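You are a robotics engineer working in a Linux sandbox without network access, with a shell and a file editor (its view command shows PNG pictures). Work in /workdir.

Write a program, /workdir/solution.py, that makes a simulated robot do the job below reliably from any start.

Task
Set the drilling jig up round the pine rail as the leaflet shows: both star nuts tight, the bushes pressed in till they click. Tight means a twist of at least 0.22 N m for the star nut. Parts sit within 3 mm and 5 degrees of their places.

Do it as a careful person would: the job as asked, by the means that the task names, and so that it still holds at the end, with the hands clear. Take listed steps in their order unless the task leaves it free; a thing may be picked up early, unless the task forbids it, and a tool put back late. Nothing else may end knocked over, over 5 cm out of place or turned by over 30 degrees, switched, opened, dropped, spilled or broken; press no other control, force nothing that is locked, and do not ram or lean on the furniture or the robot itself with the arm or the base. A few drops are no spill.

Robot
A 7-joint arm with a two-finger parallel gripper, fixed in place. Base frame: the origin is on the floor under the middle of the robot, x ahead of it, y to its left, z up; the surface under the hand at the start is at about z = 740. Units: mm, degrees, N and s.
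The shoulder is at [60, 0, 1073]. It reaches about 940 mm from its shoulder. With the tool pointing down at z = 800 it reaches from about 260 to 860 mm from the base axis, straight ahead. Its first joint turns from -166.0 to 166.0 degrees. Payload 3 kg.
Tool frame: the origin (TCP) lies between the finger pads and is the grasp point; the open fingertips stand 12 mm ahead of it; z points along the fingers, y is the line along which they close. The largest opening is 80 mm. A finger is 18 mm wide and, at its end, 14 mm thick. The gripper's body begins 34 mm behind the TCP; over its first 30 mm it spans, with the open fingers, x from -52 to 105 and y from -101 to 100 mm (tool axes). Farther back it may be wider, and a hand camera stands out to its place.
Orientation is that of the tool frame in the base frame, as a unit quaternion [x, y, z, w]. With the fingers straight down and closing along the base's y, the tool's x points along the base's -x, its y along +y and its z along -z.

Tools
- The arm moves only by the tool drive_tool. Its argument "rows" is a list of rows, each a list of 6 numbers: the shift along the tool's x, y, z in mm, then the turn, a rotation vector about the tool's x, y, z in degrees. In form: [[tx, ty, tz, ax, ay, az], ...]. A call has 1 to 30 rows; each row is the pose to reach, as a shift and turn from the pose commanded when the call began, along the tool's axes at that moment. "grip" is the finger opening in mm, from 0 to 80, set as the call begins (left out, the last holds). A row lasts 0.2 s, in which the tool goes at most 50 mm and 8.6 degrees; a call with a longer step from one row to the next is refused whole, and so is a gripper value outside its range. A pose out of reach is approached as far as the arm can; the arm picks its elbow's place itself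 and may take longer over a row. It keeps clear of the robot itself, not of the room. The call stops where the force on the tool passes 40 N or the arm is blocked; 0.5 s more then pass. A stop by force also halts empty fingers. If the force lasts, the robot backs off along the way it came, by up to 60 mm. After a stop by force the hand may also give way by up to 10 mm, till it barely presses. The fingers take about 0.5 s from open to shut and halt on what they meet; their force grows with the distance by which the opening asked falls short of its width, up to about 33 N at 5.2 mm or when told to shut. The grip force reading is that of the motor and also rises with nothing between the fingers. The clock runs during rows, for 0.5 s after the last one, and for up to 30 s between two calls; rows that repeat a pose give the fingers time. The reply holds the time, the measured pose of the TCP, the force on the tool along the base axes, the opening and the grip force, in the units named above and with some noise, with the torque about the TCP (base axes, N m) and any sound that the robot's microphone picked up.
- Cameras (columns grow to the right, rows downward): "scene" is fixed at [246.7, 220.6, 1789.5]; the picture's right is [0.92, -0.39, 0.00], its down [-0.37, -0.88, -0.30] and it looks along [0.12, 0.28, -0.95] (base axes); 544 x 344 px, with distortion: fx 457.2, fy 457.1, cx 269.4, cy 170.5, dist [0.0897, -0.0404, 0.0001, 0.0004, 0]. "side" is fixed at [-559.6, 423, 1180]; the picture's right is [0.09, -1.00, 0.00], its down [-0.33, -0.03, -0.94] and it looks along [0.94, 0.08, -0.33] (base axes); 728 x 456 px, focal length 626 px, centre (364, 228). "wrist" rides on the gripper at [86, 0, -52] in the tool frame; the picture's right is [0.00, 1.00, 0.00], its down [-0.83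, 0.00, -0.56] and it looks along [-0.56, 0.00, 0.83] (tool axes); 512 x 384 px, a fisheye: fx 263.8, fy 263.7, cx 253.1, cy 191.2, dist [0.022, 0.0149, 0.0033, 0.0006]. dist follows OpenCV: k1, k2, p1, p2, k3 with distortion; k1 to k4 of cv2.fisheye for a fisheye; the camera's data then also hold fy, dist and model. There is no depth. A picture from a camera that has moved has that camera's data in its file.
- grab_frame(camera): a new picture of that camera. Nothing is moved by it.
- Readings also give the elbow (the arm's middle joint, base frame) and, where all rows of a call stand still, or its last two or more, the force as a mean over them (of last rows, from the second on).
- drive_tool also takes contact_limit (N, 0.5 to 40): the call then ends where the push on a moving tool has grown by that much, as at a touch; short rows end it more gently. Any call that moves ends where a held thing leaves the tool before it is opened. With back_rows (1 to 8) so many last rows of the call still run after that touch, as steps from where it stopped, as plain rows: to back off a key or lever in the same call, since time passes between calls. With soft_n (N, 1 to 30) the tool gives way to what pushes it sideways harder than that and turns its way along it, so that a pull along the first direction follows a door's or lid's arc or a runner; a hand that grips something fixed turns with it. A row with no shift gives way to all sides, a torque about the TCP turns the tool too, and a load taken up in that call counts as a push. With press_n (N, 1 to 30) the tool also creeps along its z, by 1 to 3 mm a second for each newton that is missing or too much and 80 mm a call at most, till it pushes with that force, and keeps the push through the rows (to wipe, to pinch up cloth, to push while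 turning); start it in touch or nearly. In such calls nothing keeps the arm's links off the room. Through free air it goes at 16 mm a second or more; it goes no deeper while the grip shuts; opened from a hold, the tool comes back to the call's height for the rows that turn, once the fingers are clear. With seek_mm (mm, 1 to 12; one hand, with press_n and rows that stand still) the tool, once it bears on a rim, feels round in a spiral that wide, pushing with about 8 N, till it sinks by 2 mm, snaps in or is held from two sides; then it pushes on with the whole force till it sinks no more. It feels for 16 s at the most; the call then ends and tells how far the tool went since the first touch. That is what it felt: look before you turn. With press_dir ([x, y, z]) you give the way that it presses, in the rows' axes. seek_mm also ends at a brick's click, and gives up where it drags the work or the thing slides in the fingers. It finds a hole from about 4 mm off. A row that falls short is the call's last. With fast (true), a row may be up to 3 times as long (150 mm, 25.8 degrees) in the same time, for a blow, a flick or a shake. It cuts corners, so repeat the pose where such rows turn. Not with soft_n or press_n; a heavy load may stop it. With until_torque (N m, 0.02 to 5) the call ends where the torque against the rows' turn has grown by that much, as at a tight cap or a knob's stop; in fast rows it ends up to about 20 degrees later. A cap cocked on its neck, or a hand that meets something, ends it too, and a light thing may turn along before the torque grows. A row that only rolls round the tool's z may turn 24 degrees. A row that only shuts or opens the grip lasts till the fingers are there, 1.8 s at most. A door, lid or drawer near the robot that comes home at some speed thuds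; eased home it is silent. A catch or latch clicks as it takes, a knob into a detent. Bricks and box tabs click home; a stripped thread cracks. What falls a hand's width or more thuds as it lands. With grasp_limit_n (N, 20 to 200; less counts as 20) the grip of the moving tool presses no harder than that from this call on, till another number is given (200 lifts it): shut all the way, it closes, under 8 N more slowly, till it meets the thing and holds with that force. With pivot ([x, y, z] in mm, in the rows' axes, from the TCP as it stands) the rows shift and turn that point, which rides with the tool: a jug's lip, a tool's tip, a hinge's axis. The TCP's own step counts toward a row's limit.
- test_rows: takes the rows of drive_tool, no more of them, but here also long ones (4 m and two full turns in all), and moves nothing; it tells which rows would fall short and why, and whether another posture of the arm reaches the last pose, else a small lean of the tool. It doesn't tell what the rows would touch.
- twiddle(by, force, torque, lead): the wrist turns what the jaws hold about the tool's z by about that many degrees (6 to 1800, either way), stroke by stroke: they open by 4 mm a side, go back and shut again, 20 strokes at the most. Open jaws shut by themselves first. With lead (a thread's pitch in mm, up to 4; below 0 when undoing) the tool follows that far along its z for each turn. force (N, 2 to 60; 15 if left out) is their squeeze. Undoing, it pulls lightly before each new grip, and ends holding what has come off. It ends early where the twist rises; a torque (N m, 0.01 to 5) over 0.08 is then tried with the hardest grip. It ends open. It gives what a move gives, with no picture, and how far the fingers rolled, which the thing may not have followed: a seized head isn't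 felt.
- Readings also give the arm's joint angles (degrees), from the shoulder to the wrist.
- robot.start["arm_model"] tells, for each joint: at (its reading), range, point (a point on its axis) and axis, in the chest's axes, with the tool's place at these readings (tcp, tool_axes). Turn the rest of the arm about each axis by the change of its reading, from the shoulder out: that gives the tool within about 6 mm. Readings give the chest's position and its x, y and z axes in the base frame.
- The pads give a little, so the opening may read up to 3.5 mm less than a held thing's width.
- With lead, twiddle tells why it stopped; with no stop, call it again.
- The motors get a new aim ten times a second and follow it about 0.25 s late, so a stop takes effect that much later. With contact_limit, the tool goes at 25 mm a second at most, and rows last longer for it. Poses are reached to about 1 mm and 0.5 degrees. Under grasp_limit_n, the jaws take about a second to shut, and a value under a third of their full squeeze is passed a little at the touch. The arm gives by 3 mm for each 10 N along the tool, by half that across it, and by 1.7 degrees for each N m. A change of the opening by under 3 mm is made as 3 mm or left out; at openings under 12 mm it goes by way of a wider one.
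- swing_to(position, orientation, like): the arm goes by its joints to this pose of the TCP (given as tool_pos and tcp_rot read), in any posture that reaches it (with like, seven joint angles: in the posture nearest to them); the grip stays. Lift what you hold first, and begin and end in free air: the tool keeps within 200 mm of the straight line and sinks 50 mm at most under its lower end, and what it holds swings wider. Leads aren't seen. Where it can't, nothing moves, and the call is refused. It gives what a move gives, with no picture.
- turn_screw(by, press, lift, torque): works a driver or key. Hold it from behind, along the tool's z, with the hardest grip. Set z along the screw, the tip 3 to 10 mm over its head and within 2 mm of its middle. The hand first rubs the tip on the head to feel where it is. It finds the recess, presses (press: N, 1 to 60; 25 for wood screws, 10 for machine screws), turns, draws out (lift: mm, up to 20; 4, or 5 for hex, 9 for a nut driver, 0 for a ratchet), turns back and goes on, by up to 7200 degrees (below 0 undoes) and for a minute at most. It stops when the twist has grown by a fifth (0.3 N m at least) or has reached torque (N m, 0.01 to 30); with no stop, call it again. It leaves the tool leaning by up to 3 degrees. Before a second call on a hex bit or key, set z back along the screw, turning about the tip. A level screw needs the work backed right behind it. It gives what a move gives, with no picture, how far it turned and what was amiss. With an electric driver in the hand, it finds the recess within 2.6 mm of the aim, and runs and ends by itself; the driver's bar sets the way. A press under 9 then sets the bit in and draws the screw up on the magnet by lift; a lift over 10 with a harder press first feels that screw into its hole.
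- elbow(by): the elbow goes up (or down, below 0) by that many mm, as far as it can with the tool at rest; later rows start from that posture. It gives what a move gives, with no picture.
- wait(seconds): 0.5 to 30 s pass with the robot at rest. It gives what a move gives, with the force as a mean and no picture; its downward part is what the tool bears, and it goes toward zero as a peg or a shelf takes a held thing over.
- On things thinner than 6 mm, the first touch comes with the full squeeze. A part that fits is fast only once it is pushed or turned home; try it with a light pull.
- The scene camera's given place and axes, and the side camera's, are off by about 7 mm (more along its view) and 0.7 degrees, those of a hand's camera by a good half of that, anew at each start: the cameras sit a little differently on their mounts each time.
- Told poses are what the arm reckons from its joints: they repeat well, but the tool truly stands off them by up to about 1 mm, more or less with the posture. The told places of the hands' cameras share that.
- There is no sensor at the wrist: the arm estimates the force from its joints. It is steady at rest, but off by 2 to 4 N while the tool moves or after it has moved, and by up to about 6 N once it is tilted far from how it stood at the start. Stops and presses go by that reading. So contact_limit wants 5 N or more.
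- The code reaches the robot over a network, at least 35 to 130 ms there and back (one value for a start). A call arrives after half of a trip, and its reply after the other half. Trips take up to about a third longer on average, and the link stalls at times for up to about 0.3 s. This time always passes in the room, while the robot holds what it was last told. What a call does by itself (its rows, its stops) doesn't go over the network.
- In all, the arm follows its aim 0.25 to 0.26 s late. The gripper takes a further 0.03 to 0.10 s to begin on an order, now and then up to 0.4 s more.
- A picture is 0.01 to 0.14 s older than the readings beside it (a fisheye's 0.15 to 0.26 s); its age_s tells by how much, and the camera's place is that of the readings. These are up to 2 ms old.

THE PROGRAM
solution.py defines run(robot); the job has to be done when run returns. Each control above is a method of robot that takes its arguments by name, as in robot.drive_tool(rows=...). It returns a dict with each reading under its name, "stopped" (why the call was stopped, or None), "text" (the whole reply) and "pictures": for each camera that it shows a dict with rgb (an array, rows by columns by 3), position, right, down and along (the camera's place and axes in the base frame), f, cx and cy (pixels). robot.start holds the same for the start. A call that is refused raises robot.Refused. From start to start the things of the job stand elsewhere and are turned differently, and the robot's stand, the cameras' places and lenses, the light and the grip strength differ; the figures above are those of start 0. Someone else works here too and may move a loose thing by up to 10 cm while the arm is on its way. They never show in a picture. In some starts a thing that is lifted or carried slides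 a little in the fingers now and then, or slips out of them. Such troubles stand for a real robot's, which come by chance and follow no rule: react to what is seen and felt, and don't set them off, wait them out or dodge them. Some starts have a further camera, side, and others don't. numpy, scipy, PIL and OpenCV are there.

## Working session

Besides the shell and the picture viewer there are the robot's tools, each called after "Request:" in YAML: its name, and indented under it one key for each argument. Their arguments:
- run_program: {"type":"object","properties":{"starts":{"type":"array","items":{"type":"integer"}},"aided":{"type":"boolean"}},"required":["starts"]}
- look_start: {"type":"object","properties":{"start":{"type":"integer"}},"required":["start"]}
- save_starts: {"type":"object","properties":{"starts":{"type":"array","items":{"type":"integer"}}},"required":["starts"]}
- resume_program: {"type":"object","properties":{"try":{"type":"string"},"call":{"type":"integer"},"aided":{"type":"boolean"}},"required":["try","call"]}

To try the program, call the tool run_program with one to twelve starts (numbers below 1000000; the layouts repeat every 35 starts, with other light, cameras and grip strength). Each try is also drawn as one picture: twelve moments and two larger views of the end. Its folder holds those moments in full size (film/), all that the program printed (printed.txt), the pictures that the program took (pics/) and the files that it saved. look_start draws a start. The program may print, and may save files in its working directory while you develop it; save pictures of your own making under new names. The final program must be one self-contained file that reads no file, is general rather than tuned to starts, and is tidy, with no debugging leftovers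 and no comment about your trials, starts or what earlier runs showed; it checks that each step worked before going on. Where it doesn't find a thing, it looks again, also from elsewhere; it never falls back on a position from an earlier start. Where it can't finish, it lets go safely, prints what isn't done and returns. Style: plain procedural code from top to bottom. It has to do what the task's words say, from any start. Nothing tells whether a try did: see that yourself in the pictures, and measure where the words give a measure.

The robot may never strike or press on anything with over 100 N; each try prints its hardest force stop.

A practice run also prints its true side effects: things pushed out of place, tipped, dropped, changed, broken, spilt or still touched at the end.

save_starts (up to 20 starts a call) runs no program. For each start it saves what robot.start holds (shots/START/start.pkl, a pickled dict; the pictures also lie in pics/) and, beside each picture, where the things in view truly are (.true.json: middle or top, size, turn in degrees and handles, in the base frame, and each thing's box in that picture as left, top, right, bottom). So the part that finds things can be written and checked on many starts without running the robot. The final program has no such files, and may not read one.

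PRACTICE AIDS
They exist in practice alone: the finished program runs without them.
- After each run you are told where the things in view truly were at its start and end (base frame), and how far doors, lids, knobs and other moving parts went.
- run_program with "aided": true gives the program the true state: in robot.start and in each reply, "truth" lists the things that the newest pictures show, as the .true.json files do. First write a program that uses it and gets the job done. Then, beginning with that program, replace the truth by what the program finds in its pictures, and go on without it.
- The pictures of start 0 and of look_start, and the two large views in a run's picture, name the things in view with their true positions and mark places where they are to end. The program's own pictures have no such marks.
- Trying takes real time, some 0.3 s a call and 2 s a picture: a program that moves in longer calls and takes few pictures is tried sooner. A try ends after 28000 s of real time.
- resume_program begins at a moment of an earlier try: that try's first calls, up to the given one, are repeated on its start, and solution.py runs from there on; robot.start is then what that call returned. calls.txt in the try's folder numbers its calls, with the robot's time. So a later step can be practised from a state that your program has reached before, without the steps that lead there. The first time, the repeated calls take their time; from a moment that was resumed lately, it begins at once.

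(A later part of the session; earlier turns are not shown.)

```bash
cd /workdir; wc -l src/*.py; cat src/a_head.py src/b_geom.py src/c_parts.py
```

```text
   13 src/a_head.py
  156 src/b_geom.py
   68 src/c_parts.py
  145 src/d_cam.py
  160 src/e_move.py
  396 src/f_sight.py
  151 src/g_survey.py
  293 src/h_plan.py
  514 src/i_work.py
 1896 total
"""Sets the drilling jig up round the pine rail, in the leaflet's order.

Lengths are in mm. A pose is a 4 x 4 matrix. The jig's frame lies on the table under the middle of the
base, x along the rail, y toward the leaflet, z up. Everything is measured with the hand camera, by
fitting the edges of the parts' shapes to its pictures; the camera's mount is calibrated on the base.
"""
import itertools

import cv2
import numpy as np
from scipy.ndimage import median_filter
from scipy.spatial.transform import Rotation


# ---------------------------------------------------------------- poses and shapes

def pose(place=(0, 0, 0), turn=(0, 0, 0)):
    """Pose from a place and a rotation vector in degrees."""
    out = np.eye(4)
    out[:3, :3] = cv2.Rodrigues(np.radians(np.array(turn, float)))[0]
    out[:3, 3] = place
    return out


def inverse(frame):
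    out = np.eye(4)
    out[:3, :3] = frame[:3, :3].T
    out[:3, 3] = -frame[:3, :3].T @ frame[:3, 3]
    return out


def carry(frame, points):
    return np.asarray(points, float) @ frame[:3, :3].T + frame[:3, 3]


def turn_of(frame):
    return Rotation.from_matrix(frame[:3, :3]).as_rotvec(degrees=True)


def bearing(vector):
    return np.degrees(np.arctan2(vector[1], vector[0]))


def elevation(vector):
    return np.degrees(np.arctan2(vector[2], np.hypot(vector[0], vector[1])))


def wrap(angle, period=360):
    return (angle + period / 2) % period - period / 2


def unit(vectors):
    return vectors / (np.linalg.norm(vectors, axis=-1, keepdims=True) + 1e-12)


def best_of(scored):
    """The item with the highest score, of pairs of a score and an item."""
    return max(scored, key=lambda pair: pair[0], default=(0, None))[1]


def rod(x, y, radius, low, high):
    """An upright cylinder."""
    return {'at': np.array([x, y], float), 'radius': radius, 'low': low, 'high': high}


def slab(x, y, length, width, low, high):
    """An upright box."""
    return {'at': np.array([x, y], float), 'half': np.array([length, width]) / 2, 'low': low, 'high': high}


def hole(x, y, radius, low, high):
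    """An upright bore, of which only the rims count."""
    return dict(rod(x, y, radius, low, high), hole=True)


def rim(piece, step):
    """Points round a piece's outline, about a step apart, and their outward normals."""
    if 'half' in piece:
        corners = np.array([[1, -1], [1, 1], [-1, 1], [-1, -1], [1, -1]]) * piece['half']
        points, normals = [], []
        for a, b in zip(corners[:-1], corners[1:]):
            count = max(2, int(np.linalg.norm(b - a) / step))
            points.append(a + (b - a) * ((np.arange(count) + 0.5) / count)[:, None])
            normals.append(np.tile(unit(np.array([b[1] - a[1], a[0] - b[0]])), (count, 1)))
        return np.vstack(points) + piece['at'], np.vstack(normals)
    angle = np.linspace(0, 2 * np.pi, max(12, int(7 * piece['radius'] / step)), endpoint=False)
    radius = piece['radius'] + piece.get('lobes', 0) * np.cos(6 * angle)
    points = radius[:, None] * np.c_[np.cos(angle), np.sin(angle)]
    along = np.roll(points, -1, 0) - np.roll(points, 1, 0)
    return points + piece['at'], unit(np.c_[along[:, 1], -along[:, 0]])


def shape_points(shape, step=3):
    """Points on the upper and lower rims of a shape's solid pieces."""
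    return np.vstack([np.c_[points, np.full(len(points), z)] for piece in shape if not piece.get('hole')
                      for points in rim(piece, step)[:1] for z in (piece['low'], piece['high'])])


def uprights(piece, eye):
    """The places and outward normals of a piece's upright edges that show from an eye."""
    if 'half' in piece:
        signs = np.array([[1, -1], [1, 1], [-1, 1], [-1, -1]])
        points = signs * piece['half'] + piece['at']
        facing = signs * (eye[:2] - points) > 0
        keep = facing.sum(1) == 1
        return points[keep], signs[keep] * 0.7071
    if 'lobes' in piece:
        points, normals = rim(piece, 0.5)
        facing = np.sum(normals * (eye[:2] - points), 1) > 0
        keep = (facing != np.roll(facing, 1)) & (np.linalg.norm(points - piece['at'], axis=1) > piece['radius'])
        return points[keep], normals[keep]
    away = eye[:2] - piece['at']
    spread = np.arccos(min(1.0, piece['radius'] / (np.linalg.norm(away) + 1e-9)))
    angle = np.arctan2(away[1], away[0]) + np.array([-spread, spread] if spread > 0.5 else [])
    normals = np.c_[np.cos(angle), np.sin(angle)]
    return piece['at'] + piece['radius'] * normals, normals


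def shape_edges(shape, eye, step):
    """Edge points of a shape seen from an eye: places, tangents, outward directions, whether on the outline."""
    found = []
    for piece in shape:
        points, normals = rim(piece, step)
        side = np.sum(normals * (eye[:2] - points), 1) > 0
        count = len(points)
        for z, sign in ((piece['high'], 1), (piece['low'], -1)):
            face = sign * (eye[2] - z) > 0
            keep = np.full(count, face) if piece.get('hole') else side | face
            outward = np.c_[normals, np.full(count, sign * (0.0 if face else 1.0))]
            block = np.c_[points, np.full(count, z), -normals[:, 1], normals[:, 0], np.zeros(count),
                          outward, (side != face) & (not piece.get('hole'))]
            found.append(block[keep])
        if not piece.get('hole'):
            levels = np.arange(piece['low'] + step / 2, piece['high'], step)
            for point, normal in zip(*uprights(piece, eye)):
                block = np.tile(np.r_[point, 0, 0, 0, 1, normal, 0, 1], (len(levels), 1))
                block[:, 2] = levels
                found.append(block)
    table = np.vstack(found)
    return table[:, :3], table[:, 3:6], table[:, 6:9], table[:, 9] > 0


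def entry(shape, frame, eye, points, grow=0.0):
    """How far along each line from the eye to a point it first meets the shape (1 at the point, inf if never)."""
    back = inverse(frame)
    start = carry(back, eye)
    line = carry(back, points) - start
    line[np.abs(line) < 1e-9] = 1e-9
    first = np.full(line.shape[:-1], np.inf)
    for piece in shape:
        if piece.get('hole'):
            continue
        origin = start[:2] - piece['at']
        a, b = (piece['low'] - grow - start[2]) / line[..., 2], (piece['high'] + grow - start[2]) / line[..., 2]
        near, far = np.minimum(a, b), np.maximum(a, b)
        if 'half' in piece:
            for k in (0, 1):
                half = piece['half'][k] + grow
                a, b = (-half - origin[k]) / line[..., k], (half - origin[k]) / line[..., k]
                near, far = np.maximum(near, np.minimum(a, b)), np.minimum(far, np.maximum(a, b))
        else:
            square = line[..., 0] ** 2 + line[..., 1] ** 2
            middle = -(line[..., :2] @ origin) / square
            room = middle ** 2 - (origin @ origin - (piece['radius'] + grow) ** 2) / square
            root = np.sqrt(np.maximum(room, 0))
            near, far = np.maximum(near, middle - root), np.where(room > 0, np.minimum(far, middle + root), -1)
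        first = np.where((near < far) & (far > 0), np.minimum(first, near), first)
    return first


# ---------------------------------------------------------------- the jig and its parts

TABLE_HEIGHT = 740.0
SIDES = (-1, 1)
DECK = 16.0
STUD_X, STUD_TOP = 113.0, 69.5
PAD_X, STOP_Y, BUSH_X = 62.0, 38.3, 70.0
STOP_PLACES = [(-PAD_X, STOP_Y), (PAD_X, STOP_Y), (0.0, -STOP_Y)]
BASE = ([slab(0, 0, 299.5, 129.5, 0, DECK)]
        + [rod(s * STUD_X, 0, 3.9, DECK, STUD_TOP) for s in SIDES]
        + [rod(s * PAD_X, t * 12, 2.8, DECK, 23.6) for s in SIDES for t in SIDES]
        + [rod(x, y, 3.9, DECK, 33) for x, y in STOP_PLACES])
TABS = [slab(s * 160, 0, 23, 24, 0, 5) for s in SIDES] + [rod(s * 160, 0, 5.5, 5, 9) for s in SIDES]
RACKS = ([slab(255, 23, 110, 42, 0, 14)] + [slab(s * 84, 123, 12, 56, 0, 14) for s in SIDES]
         + [slab(s * 84, 123 + t * 24.5, 12, 7, 14, 20) for s in SIDES for t in SIDES])
# The leaflet is a tent card. Its frame lies in its bottom edge and leans back with its face.
LEAFLET_WIDTH, LEAFLET_LEAN = 420.0, 26.5
LEAFLET_FACE = [slab(0, 0.5, LEAFLET_WIDTH, 1, 0, 297)]
LEAFLET = [slab(0, 77, LEAFLET_WIDTH + 12, 150, 0, 300)]

# Each part stands on z = 0 of its own frame, the way up that it is fitted, with its length along x.
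# rests: the turns about x in which it can lie on a level top. hold: the height of the grasp point when it
# is fitted. waist: where it is taken when it lies otherwise. rise: how far it goes down on to its seat.
PARTS = {
    'pad': dict(shape=[slab(0, 0, 41.8, 25.8, 0, 12)] + [hole(s * 12, 0, 3.4, 0, 12) for s in SIDES],
                colour='red', count=2, rests=(0, 90), hold=17, waist=6, rise=8),
    'stop': dict(shape=[rod(0, 0, 14.6, 0, 27)],
                 colour='black', count=3, rests=(0, 90), hold=21, waist=18, rise=17),
    'sleeve': dict(shape=[rod(0, 0, 11.9, 0, 32), hole(0, 0, 4.6, 0, 32)],
                   colour='grey', count=2, rests=(0, 90), hold=27, waist=19, rise=54),
    'rail': dict(shape=[slab(0, 0, 199.8, 44.8, 0, 20)],
                 colour='wood', count=1, rests=(0, 90), hold=17, waist=10, rise=20),
    'plate': dict(shape=[slab(0, 0, 259.8, 39.8, 0, 10)] + [hole(s * STUD_X, 0, 4.4, 0, 10) for s in SIDES]
                  + [hole(s * BUSH_X, 0, 7.0, 0, 10) for s in SIDES],
                  colour='blue', count=1, rests=(0,), hold=13.5, waist=5, rise=22),
    'nut': dict(shape=[rod(0, 0, 9.5, 0, 15.5), dict(rod(0, 0, 17.5, 15.5, 28), lobes=2.2)],
                colour='yellow', count=2, rests=(0, 62, 90, 180), hold=26, waist=22, rise=5),
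    'bush': dict(shape=[rod(0, 0, 6.5, 0, 9.5), rod(0, 0, 11.8, 9.5, 23)],
                 colour='yellow', count=2, rests=(0, 90, 180), hold=23, waist=17.5, rise=9),
}
ROUND = ('stop', 'sleeve', 'nut', 'bush')
HEADED = ('nut', 'bush')
LONG = ('rail', 'plate')
POINTS = {kind: shape_points(part['shape']) for kind, part in PARTS.items()}
SIZE = {kind: np.ptp(points, axis=0) for kind, points in POINTS.items()}


def middle(kind, frame):
    return carry(frame, (0, 0, SIZE[kind][2] / 2))


def lowest(kind, frame):
    return carry(frame, POINTS[kind])[:, 2].min()


def resting(kind, rest, yaw, place):
    """The pose of a part that lies on a level top, its middle over a place of that top."""
    frame = pose(turn=(0, 0, yaw)) @ pose(turn=(rest, 0, 0))
    frame[:3, 3] = np.subtract(place, np.r_[middle(kind, frame)[:2], lowest(kind, frame)])
    return frame


def nudged(kind, frame, shift, turn):
    """A part's pose, shifted and turned about its middle."""
    centre = middle(kind, frame)
    return pose(centre + shift, turn) @ pose(-centre) @ frame
```

```bash
cd /workdir; cat src/d_cam.py src/e_move.py
```

```text
# ---------------------------------------------------------------- the hand camera

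def told_camera(picture):
    out = np.eye(4)
    out[:3, :3] = Rotation.from_matrix(np.c_[picture['right'], picture['down'], picture['along']]).as_matrix()
    out[:3, 3] = picture['position']
    return out


def bend(lens, angle):
    k, square = lens['dist'], angle * angle
    return angle * (1 + square * (k[0] + square * (k[1] + square * (k[2] + square * k[3]))))


def project(lens, points):
    """Pixels of points given in the camera's frame."""
    aside = np.hypot(points[..., 0], points[..., 1]) + 1e-9
    scale = bend(lens, np.minimum(np.arctan2(aside, points[..., 2]), 1.6)) / aside
    return np.stack([lens['cx'] + lens['f'] * scale * points[..., 0],
                     lens['cy'] + lens['fy'] * scale * points[..., 1]], -1)


def pixel_rays(lens, shape):
    """The unit ray of every pixel, in the camera's frame."""
    x, y = np.meshgrid((np.arange(shape[1]) - lens['cx']) / lens['f'], (np.arange(shape[0]) - lens['cy']) / lens['fy'])
    bent = np.hypot(x, y) + 1e-9
    angles = np.linspace(0, 1.6, 800)
    angle = np.interp(bent, bend(lens, angles), angles)
    return np.stack([x / bent * np.sin(angle), y / bent * np.sin(angle), np.cos(angle)], -1)


def sample(image, pixels, how=cv2.INTER_LINEAR):
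    """The image's values at any array of pixels."""
    flat = pixels.reshape(-1, 2).astype(np.float32)
    count = len(flat)
    flat = np.vstack([flat, np.zeros((1000 - count % 1000, 2), np.float32)]).reshape(-1, 1000, 2)
    values = cv2.remap(image, flat, None, how, borderMode=cv2.BORDER_REPLICATE)
    return values.reshape((-1,) + image.shape[2:])[:count].reshape(pixels.shape[:-1] + image.shape[2:])


def finger_shape(opening):
    """The fingers and the underside of the hand, in the tool's frame, as they hide things."""
    shape = [slab(0, 0, 34, 197, -70, -33)]
    for side in (-1, 1):
        shape += [slab(0, side * (opening / 2 + 7), 19, 15, -12, 12.5),
                  slab(0, side * (opening / 2 + 15), 21, 16, -19, -9),
                  slab(0, side * (opening / 2 + 20), 23, 27, -34, -17)]
    return shape


def camera_of(world, view):
    return view['tool'] @ world['mount']


def in_frame(view, pixels, border):
    rows, columns = view['image'].shape[:2]
    return ((pixels[..., 0] > border) & (pixels[..., 0] < columns - 1 - border) & (pixels[..., 1] > border)
            & (pixels[..., 1] < rows - 1 - border)
            & (np.hypot(pixels[..., 0] - columns / 2, pixels[..., 1] - rows / 2) < 0.585 * columns))


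def hand_cover(view):
    return [(finger_shape(view['opening']), view['tool'])]


def seen_edges(world, view, shape, frame, covers, step):
    """The edge points of a shape that show in a view: places in its frame, pixels, outward normals, outline flags."""
    camera = camera_of(world, view)
    eye = camera[:3, 3]
    local = inverse(camera) @ frame
    points, tangents, outward, outline = shape_edges(shape, carry(inverse(frame), eye), step)
    pixels = project(world['lens'], carry(local, points))
    along = unit(project(world['lens'], carry(local, points + 0.1 * tangents)) - pixels)
    normals = np.c_[along[:, 1], -along[:, 0]]
    out = project(world['lens'], carry(local, points + 0.1 * outward)) - pixels
    normals *= np.where(np.sum(normals * out, 1) < 0, -1, 1)[:, None]
    placed = carry(frame, points)
    keep = in_frame(view, pixels, 5) & (entry(shape, frame, eye, placed, -0.4) > 0.99)
    for cover, cover_frame in covers:
        keep &= entry(cover, cover_frame, eye, placed, 0.6) > 1
    return points[keep], pixels[keep], normals[keep], outline[keep]


def find_edges(image, pixels, normals, reach):
    """Along each normal, the distance in pixels to the likeliest edge, and that edge's contrast."""
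    steps = np.arange(-reach - 1, reach + 1.01, 0.5)
    along = np.c_[-normals[:, 1], normals[:, 0]]
    line = pixels[:, None] + steps[None, :, None] * normals[:, None]
    profile = sum(sample(image, line + k * along[:, None], cv2.INTER_CUBIC) for k in (-1, 0, 1)) / 3
    change = profile[:, 2:] - profile[:, :-2]
    grey = change.mean(2, keepdims=True)
    slope = np.sqrt(3 * grey[..., 0] ** 2 + 4 * np.sum((change - grey) ** 2, 2))
    steps = steps[1:-1]
    peak = (slope[:, 1:-1] >= slope[:, :-2]) & (slope[:, 1:-1] >= slope[:, 2:])
    score = peak * np.sqrt(slope[:, 1:-1]) * np.exp(-0.5 * (steps[1:-1] / (0.8 * reach)) ** 2)
    best, row = score.argmax(1) + 1, np.arange(len(pixels))
    a, b, c = slope[row, best - 1], slope[row, best], slope[row, best + 1]
    return steps[best] + np.clip(0.25 * (a - c) / (a - 2 * b + c - 1e-9), -0.5, 0.5), b * (score.max(1) > 0)


def fit_edges(world, sights, spread, reaches, step=1.5):
    """Finds the numbers that lay shapes' edges on the pictures' edges.

    A sight is a view, a shape, a function from the numbers to the shape's pose, and the shapes that may hide it.
    The numbers start at zero and are expected within their spread. Returns them, and the share of the outline
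    that met an edge, with a little more or less for the inner edges.
    """
    spread = np.array(spread, float)
    numbers = np.zeros(len(spread))
    share = 0.0
    for reach in reaches:
        rows = []
        for view, shape, placing, covers in sights:
            frame = placing(numbers)
            points, pixels, normals, outline = seen_edges(world, view, shape, frame, covers, step)
            if len(points) < 6:
                continue
            offset, contrast = find_edges(view['image'], pixels, normals, reach)
            back = inverse(camera_of(world, view))
            slopes = np.zeros((len(points), len(spread)))
            for k, nudge in enumerate(0.01 * np.eye(len(spread))):
                moved = project(world['lens'], carry(back @ placing(numbers + nudge), points))
                slopes[:, k] = np.sum((moved - pixels) * normals, 1) / 0.01
            trust = np.clip(contrast / view['grain'] / 4 - 0.5, 0, 1) * np.where(outline, 1, 0.6)
            rows.append((slopes, offset, trust, outline, (np.abs(offset) < 1.2) & (contrast > 2.5 * view['grain'])))
        if not rows:
            return numbers, 0.0
        slopes, offset, trust, outline, met = (np.concatenate(column) for column in zip(*rows))
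        change = np.zeros(len(spread))
        for width in (0.6 * reach, 0.35 * reach, 0.3 * reach):
            weight = trust / (1 + ((offset - slopes @ change) / width) ** 2) ** 2 / (0.5 * reach) ** 2
            change = np.linalg.solve(np.diag(spread ** -2) + slopes.T @ (slopes * weight[:, None]),
                                     slopes.T @ (weight * offset) - numbers / spread ** 2)
        numbers = numbers + change
        share = met[outline].sum() / max(outline.sum(), 1) + 0.1 * np.sum(met[~outline] - 0.5) / (np.sum(~outline) + 5)
    return numbers, share


def make_view(world, picture, opening):
    image = picture['rgb'].astype(np.float32)
    rough = np.abs(image[:, 1:] - image[:, :-1]).sum(2)
    return {'image': image, 'opening': opening, 'grain': max(0.8, 0.35 * float(np.median(rough))),
            'tool': world['origin'] @ told_camera(picture) @ inverse(world['told_mount'])}


# ---------------------------------------------------------------- the arm

STRETCHED = 33.0  # the least bend of the elbow that is planned with


def hand_pose(stance):
    """The tool's pose for a stance: x, y, z, the camera's heading, the fingers' lean that way, and their roll."""
    return pose(stance[:3], (0, 0, stance[3])) @ pose(turn=(stance[5], 0, 0)) @ pose(turn=(0, 180 - stance[4], 0))


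def stance_of(tool):
    heading, roll = bearing(tool[:3, 1]) - 90, elevation(tool[:3, 1])
    along = (pose(turn=(-roll, 0, 0)) @ pose(turn=(0, 0, -heading)) @ tool)[:3, 2]
    return np.r_[tool[:3, 3], heading, np.degrees(np.arctan2(along[0], -along[2])), roll]


def raised(stance, rise):
    return stance + np.array([0, 0, rise, 0, 0, 0])


def here(world):
    return stance_of(world['tool'])


def azimuth(world, place):
    return bearing(np.asarray(place)[:2] - world['shoulder'][:2])


def radius(world, place):
    return np.linalg.norm(np.asarray(place)[..., :2] - world['shoulder'][:2], axis=-1)


def twist(world, stance):
    """The heading counted from the arm's direction, in the turn that the last joint can make."""
    return wrap(stance[3] - azimuth(world, stance) - 45) + 45


def arm_chain(world, angles):
    """The tool's pose, and the points and axes of the joints, at these joint angles."""
    model, frame, points, axes = world['arm'], world['chest'], [], []
    for point, axis, change in zip(model['point'], model['axis'], np.asarray(angles) - model['at']):
        points.append(carry(frame, point))
        axes.append(frame[:3, :3] @ axis)
        link = pose(turn=np.multiply(axis, change))
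        link[:3, 3] = point - link[:3, :3] @ point
        frame = frame @ link
    tool = pose(model['tcp'])
    tool[:3, :3] = np.transpose(model['tool_axes'])
    return frame @ tool, np.array(points), np.array(axes)


def posture(world, stance):
    """Joint angles that reach a stance with the elbow up and room to spare, or None."""
    goal = hand_pose(stance)
    aside = np.radians(twist(world, stance))
    angles = np.array([azimuth(world, stance), 35, 0, 100, 0, 45 - stance[4] * np.cos(aside), -np.degrees(aside)])
    free = [0, 1, 3, 4, 5, 6]
    for count in range(25):
        tool, points, axes = arm_chain(world, angles)
        miss = np.r_[goal[:3, 3] - tool[:3, 3], 300 * cv2.Rodrigues(goal[:3, :3] @ tool[:3, :3].T)[0].ravel()]
        if np.linalg.norm(miss) < 0.5:
            low, high = np.transpose(world['arm']['range'])
            inside = np.all(angles > low + 5) and np.all(angles < high - 5) and abs(angles[4]) < 110
            return angles if inside else None
        if count > 7 and angles[3] == STRETCHED:
            return None
        slopes = np.c_[np.cross(axes, tool[:3, 3] - points), 300 * axes][free].T
        step = np.degrees(np.linalg.solve(slopes.T @ slopes + 30 * np.eye(6), slopes.T @ miss))
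        angles[free] += step * min(1, 20 / np.abs(step).max())
        angles[3] = max(angles[3], STRETCHED)
    return None


def note(world, reply):
    """Keeps a reply's readings."""
    tool = pose(reply['tool_pos'])
    tool[:3, :3] = Rotation.from_quat(reply['tcp_rot']).as_matrix()
    world.update(reading=reply, tool=world['origin'] @ tool, opening=reply['gripper_width'])
    world['heard'] += ' ' + str(reply.get('heard', ''))
    return reply


def drive(world, poses, **options):
    """One call of the arm through these poses of the tool."""
    back = inverse(world['tool'])
    rows = [[round(float(value), 3) for value in np.r_[(back @ goal)[:3, 3], turn_of(back @ goal)]] for goal in poses]
    return note(world, world['robot'].drive_tool(rows=rows, **options))


def stand(world, rows=2, **options):
    return drive(world, [world['tool']] * rows, **options)


def leg(world, start, end, pace):
    """The stances on a straight line to an end, a row apart."""
    change = end - start
    change[3] = wrap(azimuth(world, end) - azimuth(world, start)) + twist(world, end) - twist(world, start)
    count = int(max(np.linalg.norm(change[:3]) / pace, np.abs(change[3:]).sum() / 7)) + 1
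    return [start + change * (k + 1) / count for k in range(count)]


def glide(world, stances, pace=35, **options):
    """Moves through stances on straight lines, easing into each. Tells whether the tool got there."""
    path = [here(world)]
    for stance in stances:
        path += leg(world, path[-1], stance, pace)
        path.insert(-1, 0.7 * path[-1] + 0.3 * path[-2])
    path = path[1:] + path[-1:]
    for first in range(0, len(path), 30):
        poses = [hand_pose(stance) for stance in path[first:first + 30]]
        if drive(world, poses, **options)['stopped'] or gap(world, poses[-1]) > 20:
            return False
    return gap(world, poses[-1]) < 4


def gap(world, goal):
    """How far the tool stands from a pose, a degree counting as a millimetre."""
    miss = inverse(world['tool']) @ goal
    return max(np.linalg.norm(miss[:3, 3]), np.linalg.norm(turn_of(miss)))


def tidy_elbow(world, most=15):
    """Brings the elbow back over the line from shoulder to wrist, where it has wandered off to a side."""
    wrist = arm_chain(world, world['reading']['joint angles'])[1][5] - world['shoulder']
    elbow = carry(world['origin'], world['reading']['elbow']) - world['shoulder']
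    side = unit(np.cross(wrist, [0, 0, 1]))
    if abs(np.degrees(np.arctan2(elbow @ side, elbow @ unit(np.cross(side, wrist))))) > most:
        note(world, world['robot'].elbow(by=150))


def look(world):
    """A settled picture of the hand camera."""
    picture = world['robot'].grab_frame(camera='wrist')['pictures']['wrist']
    return make_view(world, picture, world['opening'])


def rebase(world, frame, views=()):
    """Makes a pose the frame that everything is reckoned in from now on."""
    for keeper, key in [(world, 'origin'), (world, 'chest'), (world, 'tool')] + [(view, 'tool') for view in views]:
        keeper[key] = inverse(frame) @ keeper[key]
    world['shoulder'] = carry(world['chest'], world['arm']['point'][1])


def begin(robot):
    """What the program knows of the robot and the room, filled in as it goes."""
    start = robot.start
    picture = start['pictures']['wrist']
    world = {'robot': robot, 'arm': {key: np.array(value, float) for key, value in start['arm_model'].items()},
             'origin': np.eye(4), 'chest': pose(start['chest position']), 'heard': '',
             'lens': {key: picture[key] for key in ('f', 'fy', 'cx', 'cy', 'dist')},
             'fixed': [], 'fitted': [], 'loose': [], 'held': None, 'dropped': set(), 'recent': [], 'felt': [],
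             'plate_fell': False, 'plate_wrong': False}
    world['chest'][:3, :3] = np.transpose(start['chest axes'])
    world['rays'] = pixel_rays(world['lens'], picture['rgb'].shape)
    note(world, start)
    world['mount'] = world['told_mount'] = inverse(world['tool']) @ told_camera(picture)
    rebase(world, pose((0, 0, TABLE_HEIGHT)))
    return world
```

```bash
cd /workdir; cat src/h_plan.py
```

```text
# ---------------------------------------------------------------- planning the hand's way

HOUSING = [slab(0, 0, 48, 202, -66, -44), slab(0, 0, 70, 206, -130, -62), slab(-32, 0, 44, 38, -75, -35),
           slab(58, 0, 80, 38, -85, -48), slab(92, 0, 30, 38, -95, -58)]
LEANS = (0, 10, -10, 20, -20, 30, -30, 35, -38, -45)
ASKEWS = (0, 2, -2, 4, -4, 7, -7, 12, -12, 18, -18, 24, -24, 31, -31, 38, -38)  # rolls of the hand against a part
INWARD = (180, 210, 150, 240, 120, 270, 90, 315, 45, 0)  # turns from the arm's direction, the nearest to it first
TOPPLE = 33.0  # put down with this roll, a long part that stands on its edge lies over
HOVER = 60.0
EASY_REACH = 745.0  # within this distance of the shoulder the fingers can point straight down
END_GRIP = 112.0  # the plate is held this far from its middle to be turned over
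RAIL_GRIP = 31.0  # the rail is held this far from its middle, so that the fingers pass between the stops
# Where along their length parts can be gripped. They are fitted with the first of these grips.
GRIP_PLACES = {'rail': (RAIL_GRIP, 0, -30, 60, -60), 'plate': (0, 30, -30, 60, -60), 'pad': (0, 7, -7)}


def hand_points(opening):
    """Points all over the hand, in the tool's frame."""
    clouds = []
    for piece in finger_shape(opening) + HOUSING:
        low, high = np.r_[piece['at'] - piece['half'], piece['low']], np.r_[piece['at'] + piece['half'], piece['high']]
        step = 4.5 if piece['high'] > -30 else 8
        grid = np.stack(np.meshgrid(*[np.linspace(a, b, 2 + int((b - a) / step)) for a, b in zip(low, high)]), -1)
        clouds.append(grid[np.any((grid == low) | (grid == high), axis=-1)])
    return np.vstack(clouds)


def clearance(heights, points):
    return clearances(heights, points).min()


def reachable(world, stance, heights):
    """Whether the arm reaches a stance with its wrist clear of everything."""
    angles = posture(world, stance)
    if angles is None:
        return False
    _, joints, axes = arm_chain(world, angles)
    spine = joints[5] + np.outer(np.linspace(-50, 110, 5), axes[5])
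    belly = np.array([(0, 0, -58), (40, 0, -42), (-40, 0, -42), (0, 40, -42), (0, -40, -42)])
    return clearance(heights, (spine[:, None] + belly).reshape(-1, 3)) > 3


def unexplained(world, heights):
    """A map of where the table has not been seen bare, though nothing is known to stand there."""
    return (cv2.erode(1 - world['bare'], disc(2)) > 0) & (cv2.dilate(heights, disc(12))[::CELL, ::CELL] == 0)


def holds(thing):
    """The ways to close the fingers on a part: heading, roll, width, grasp point, its slack, and if it fits so."""
    kind, frame = thing['kind'], thing['pose']
    part, upright = PARTS[kind], frame[2, 2] > 0.97
    point = carry(frame, (0, 0, part['hold'] if upright else part['waist']))
    if not upright:
        point[2] = max(point[2], lowest(kind, frame) + 15)
    if kind in ROUND and abs(frame[2, 2]) > 0.97:
        for heading in bearing(frame[:3, 0]) + np.arange(0, 360, 60 if kind == 'nut' else 15):
            yield heading, 0, SIZE[kind][1], point, 5, upright
        return
    across = unit(np.cross(frame[:3, 2], (0, 0, 1))) if kind in ROUND else frame[:3, 0]
    askews = (0,) if kind in ROUND or (upright and kind == 'pad') else ASKEWS[:7] if upright else ASKEWS
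    for k, closing in enumerate((across, np.cross(frame[:3, 2], across), frame[:3, 2])):
        if SIZE[kind][k] > 60 or (kind in ROUND and k == 1):
            continue
        centred = point + closing * (closing @ (place_of(thing) - point))
        for side, askew in itertools.product(SIDES, askews):
            heading, roll = bearing(side * closing) - 90, side * elevation(closing) + askew
            if abs(roll) > 27:
                continue
            if upright:
                slack = 2.1 if kind in ('pad', 'plate') else 4.5
            elif kind in LONG:
                dip = SIZE[kind][k] * abs(np.sin(np.radians(askew))) - SIZE[kind][3 - k] * np.cos(np.radians(askew))
                slack = 7 - dip / 2 - (centred[2] - place_of(thing)[2])
            else:
                top = point[2] + 5 if kind in ROUND and k == 0 else carry(frame, POINTS[kind])[:, 2].max()
                slack = max(top - centred[2] + 2, 2.1)
            back = -pose(turn=(0, 0, heading))[:3, 0]
            back = unit(frame[:3, 0] * (frame[:3, 0] @ back)) if kind in LONG else back
            shifts = GRIP_PLACES.get(kind, (0, 3, -3, 6, -6))
            for shift in shifts:
                direct = upright and k == 1 and shift == shifts[0]
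                yield heading, roll, SIZE[kind][k], centred + shift * back, slack, direct


def righting(kind, held):
    """The lean of the hand at which a held part stands the right way up, as far as a lean can do that."""
    up = held[:3, 2]
    lean = np.degrees(np.arctan2(-up[0], -up[2]))
    return lean if kind in HEADED else wrap(lean, 180)


def rest_lean(kind, held, lean):
    """The lean to put a held part down with, and how many more regrasps it will need after that."""
    wanted = righting(kind, held)
    best = np.clip(wanted, min(LEANS), max(LEANS) - 3)
    if abs(held[1, 2]) < 0.5 and abs(wanted - best) < 20:
        return best, 0
    if abs(held[1, 2]) < 0.5 and abs(wrap(wanted - lean)) > 135:
        best = max((min(LEANS), max(LEANS) - 3), key=lambda end: abs(end - lean))
        return (best, 1) if abs(best - lean) > 65 else (lean, 2)
    return np.clip(lean, min(LEANS), max(LEANS) - 3), 1


def grasp_cost(world, kind, frame, stance, direct):
    """How unhandy a grasp is: leaning, askew, off the middle, far round, or calling for further grasps."""
    held, lean = inverse(hand_pose(stance)) @ frame, stance[4]
    askew = 0 if kind in ROUND else np.degrees(np.arccos(min(1, np.abs(held[1, :3]).max())))
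    cost = (0.8 * abs(lean) * (frame[2, 2] > 0.97) + 9 * askew
            + 0.3 * np.linalg.norm(stance[:2] - middle(kind, frame)[:2])
            + 0.05 * abs(twist(world, stance) - 30) + 0.1 * min(abs(wrap(stance[3] - here(world)[3])), 30))
    if direct:
        return cost
    put, regrasps = rest_lean(kind, held, lean)
    return cost + 100 + 80 * regrasps + (0.5 * abs(lean) if regrasps else abs(righting(kind, held) - put))


def plan_grasp(world, thing):
    """The handiest grasp of a part that the arm reaches and that touches nothing else."""
    kind = thing['kind']
    heights = relief(solids(world))
    others = relief(solids(world, thing))
    charts = {margin: np.maximum(heights, cv2.dilate(others, disc(margin))) for margin in (2, 7)}
    unknown = unexplained(world, heights)
    poses = [thing['pose']]
    if kind in ROUND and kind not in HEADED and thing['pose'][2, 2] < 0.97:
        poses.append(nudged(kind, thing['pose'], 0, 180 * thing['pose'][:3, 0]))
    options = []
    for frame, lean in itertools.product(poses, LEANS):
        for heading, roll, width, point, slack, direct in holds(dict(thing, pose=frame)):
            stance, direct = np.r_[point, heading, lean, roll], direct and lean == 0
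            cost = grasp_cost(world, kind, frame, stance, direct)
            options += [{'cost': cost + 3 * abs(18 - spare), 'stance': stance, 'pose': frame, 'margin': margin,
                         'opening': min(80, round(width + spare)), 'width': width, 'slack': slack, 'direct': direct}
                        for margin, spare in ((7, 18), (2, 10), (2, 7), (2, 35))]
    hands = {opening: hand_points(opening) for opening in {option['opening'] for option in options}}
    best, leaning = None, kind not in ROUND and np.abs(thing['pose'][2, :3]).max() < 0.97
    for option in sorted(options, key=lambda option: option['cost']):
        if best and option['cost'] > best['cost']:
            break
        points = carry(hand_pose(option['stance']), hands[option['opening']])
        rise = max(0.0, 1 - clearance(charts[option['margin']], points))
        short = max(0.0, rise - option['slack'])
        option['cost'] += 4 * rise + 40 * short + 150 * read_map(unknown, points, CELL).mean()
        option['stance'] = raised(option['stance'], rise)
        if short <= 4 * leaning and (not best or option['cost'] < best['cost']) \
                and clearance(others, carry(hand_pose(option['stance']), hands[round(option['width'] + 7)])) > 0 \
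                and reachable(world, option['stance'], charts[7]):
            best = option
    return best


def on_edge(held):
    """Whether a long part is held by its faces, so that it has to be laid over when it is put down."""
    return held['kind'] in LONG and abs(held['pose'][1, 2]) > 0.7


def rest_stances(world, lean):
    """The stances that put the held part down on bare table within easy reach, the handiest first."""
    kind, held = world['held']['kind'], world['held']['pose']
    heights = cv2.dilate(relief(solids(world)), disc(10))
    crowded = cv2.dilate(heights[::CELL, ::CELL], disc(6)) > 0
    free = (cv2.erode(world['bare'] & world['top'], disc(9), borderValue=0) > 0) & ~crowded
    hand = hand_points(world['opening'] + 16)
    spots = GROUND[::5, ::5][free[::5, ::5] & (radius(world, GROUND[::5, ::5]) < EASY_REACH)]
    costs = np.abs(radius(world, spots) - 660) + 0.4 * np.linalg.norm(spots - here(world)[:2], axis=1)
    costs += 0.5 * np.maximum(spots[:, 1] - 100, 0) + np.maximum(np.abs(spots[:, 0]) - 360, 0)
    roll = TOPPLE * np.sign(held[1, 2]) * on_edge(world['held'])
    turns = (90, 60, 120, -90) if abs(held[1, 2]) > 0.7 else (0, 180, 30, -30, 150, 60, -60, 90, -90)
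    for (least, most), turn in itertools.product(((0, 250), (250, np.inf)), turns):
        taken = []
        for place in [spots[k] for k in np.argsort(costs) if least <= costs[k] < most]:
            stance = np.r_[place, 0, azimuth(world, place) + turn, lean, roll]
            part, points = carry(hand_pose(stance) @ held, POINTS[kind]), carry(hand_pose(stance), hand)
            stance[2] = max(-part[:, 2].min(), 1 - points[:, 2].min())
            if all(np.linalg.norm(place - other) > 70 for other in taken) and read_map(free, part, CELL).all() \
                    and clearance(heights, points + (0, 0, stance[2])) > 0.5 and reachable(world, stance, heights):
                taken.append(place)
                yield stance


def plan_rest(world, lean):
    """A stance that puts the held part down where the next grasp of it will do the most good, or None."""
    held, options = world['held'], []
    for stance in itertools.islice(rest_stances(world, lean), 12):
        frame = hand_pose(stance) @ held['pose']
        thing = {'kind': held['kind'], 'pose': pose((0, 0, -lowest(held['kind'], frame))) @ frame}
        grasp = plan_grasp(dict(world, loose=world['loose'] + [thing]), thing)
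        if grasp and grasp['cost'] < (40 if abs(frame[2, 2]) > 0.9 else 175):
            return stance
        options.append((-grasp['cost'] if grasp else -np.inf, stance))
    return best_of(options)


def plan_swing(world):
    """A stance that lays the held plate down, and a way that hangs it by one end and lays it over. Or None."""
    heights, hand = cv2.dilate(relief(solids(world)), disc(10)), hand_points(56)
    half = SIZE['plate'][0] / 2
    arm = half + END_GRIP
    swing = [(-END_GRIP, 0, 0)] + [(-END_GRIP, arm + 40, lean) for lean in (0, 50, 0)]
    swing += [(arm * np.sin(angle) - half, arm * np.cos(angle), 0) for angle in np.radians(range(15, 91, 15))]
    for stance in rest_stances(world, 0):
        centre = middle('plate', hand_pose(stance) @ world['held']['pose'])
        strip = pose((*centre[:2], PARTS['plate']['hold']), (0, 0, stance[3]))
        way = [np.r_[carry(strip, (along, 0, rise)), stance[3], lean, 0] for along, rise, lean in swing]
        if all(clearance(heights, carry(hand_pose(s), hand)) > 0 and reachable(world, s, heights) for s in way):
            return stance, way
    return None


def push_stances(thing, direction, way, walls):
    """The stances with the shut fingertips low behind a part, from which they can push it along a way."""
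    outline, hand = carry(thing['pose'], POINTS[thing['kind']]), hand_points(0)
    ahead, aside = pose(turn=(0, 0, direction))[:2, :2].T
    rear = outline[:, :2] @ ahead
    end = outline[rear < rear.min() + 0.25 * np.ptp(rear)].mean(0)
    for lean, turn, off in itertools.product((0, 15, -15), (90, -90, 0, 180), (0, 2.5, -2.5, 5, -5, 8, -8)):
        stance = np.r_[0, 0, 0, direction + turn, lean, 0.0]
        points = carry(hand_pose(stance), hand)
        fingers = points[points[:, 2] < points[:, 2].min() + np.ptp(outline[:, 2])]
        stance[:2] = ((rear.min() - 5 - (fingers[:, :2] @ ahead).max()) * ahead
                      + (end[:2] @ aside + off - (fingers[:, :2] @ aside).mean()) * aside)
        stance[2] = 3 - clearance(walls, (points + stance[:3] + way).reshape(-1, 3))
        if stance[2] + fingers[:, 2].min() < end[2] + 2:
            yield raised(stance, max(0, end[2] - 8 - stance[2] - fingers[:, 2].min()))


def drag_stances(thing, outward, way, walls):
    """The stances with the shut fingertips on top of a part, from which they can drag it along a way."""
    top, hand = np.r_[place_of(thing)[:2], carry(thing['pose'], POINTS[thing['kind']])[:, 2].max()], hand_points(0)
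    for lean, turn in itertools.product((0, 10, 20, 30, 38), (0, 25, -25, 55, -55, 90, -90)):
        stance = np.r_[0, 0, 0, outward + turn, lean, 0.0]
        points = carry(hand_pose(stance), hand)
        stance[:3] = top - points[points[:, 2] < points[:, 2].min() + 0.5].mean(0)
        if clearance(walls, (points + stance[:3] + way).reshape(-1, 3)) > 3:
            yield stance


def plan_slide(world, thing):
    """How the shut fingertips can slide a part to where it can be gripped: stance, shift, and whether they push."""
    heights, others = relief(solids(world)), relief(solids(world, thing))
    walls, bumps = cv2.dilate(others, disc(3)), others * (others == heights)
    unsafe = unexplained(world, heights) | (world['top'] == 0)
    outline = carry(thing['pose'], POINTS[thing['kind']] * (0.9, 0.9, 1))
    outward = azimuth(world, place_of(thing))
    lengthwise = [bearing(thing['pose'][:3, 0]) + turn for turn in (0, 180)] * (thing['kind'] in LONG) + [180, 0]
    near = list(itertools.product((45, 75, 110), lengthwise + [outward + turn for turn in INWARD]))
    far = list(itertools.product((150, 190, 230), lengthwise))
    drags = []
    for distance, direction in far + near if thing['kind'] in LONG and by_jig(thing, 20) else near + far:
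        shift = distance * pose(turn=(0, 0, direction))[:3, 0]
        way = np.linspace(0, 1, 2 + distance // 10)[:, None, None] * shift
        swept = (outline + way[1:]).reshape(-1, 3)
        moved = dict(thing, pose=pose(shift) @ thing['pose'])
        after = dict(world, loose=[moved if other is thing else other for other in world['loose']])
        if clearance(bumps, swept) < min(0, outline[:, 2].min()) - 1.5 or read_map(unsafe, swept, CELL).mean() > 0.02 \
                or plan_grasp(after, moved) is None:
            continue
        for pushing, stances in ((True, push_stances(thing, direction, way, walls)),
                                 (False, [] if drags else drag_stances(thing, outward, way, walls))):
            for stance in stances:
                if reachable(world, stance, walls) and reachable(world, stance + np.r_[shift, 0, 0, 0], walls):
                    if pushing:
                        return stance, shift, True
                    drags.append((stance, shift, False))
                    break
    return drags[0] if drags else None


def travel(world, goal, grip=None):
    """Takes the hand, and what it holds, over all that stands in the way to a stance."""
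    start = here(world)
    heights = cv2.dilate(relief(solids(world)), disc(12))
    points = hand_points(max(world['opening'], grip or 0))[::2]
    if world['held']:
        points = np.vstack([points, carry(world['held']['pose'], POINTS[world['held']['kind']])])
    routes = []
    for level in (0, 100, 120, 150, 190, 240, 300):
        ends = [raised(stance, max(0, level - stance[2])) for stance in (start, goal)]
        between = np.r_[(start[:2] + goal[:2]) * (0.35, 0) + (0, -60), max(ends[0][2], ends[1][2]), 120, 0, 0]
        routes += [(level, ends), (level + 75, [ends[0], between, ends[1]])]
    for _, route in sorted(routes, key=lambda item: item[0]):
        rows = [row for a, b in zip(route, route[1:]) for row in leg(world, a, b, 15)]
        if all(clearance(heights, carry(hand_pose(row), points)) > 12 for row in rows) \
                and all(reachable(world, row, heights) for row in rows[3:-2:5]):
            break
    route = [stance for stance, last in zip(route + [goal], [start] + route) if np.abs(stance - last).max() > 0.5]
    arrived = glide(world, route or [goal], **({} if grip is None else {'grip': grip}))
    if not world['reading']['stopped']:
        tidy_elbow(world)
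        arrived = arrived or glide(world, [goal])
    return arrived
```

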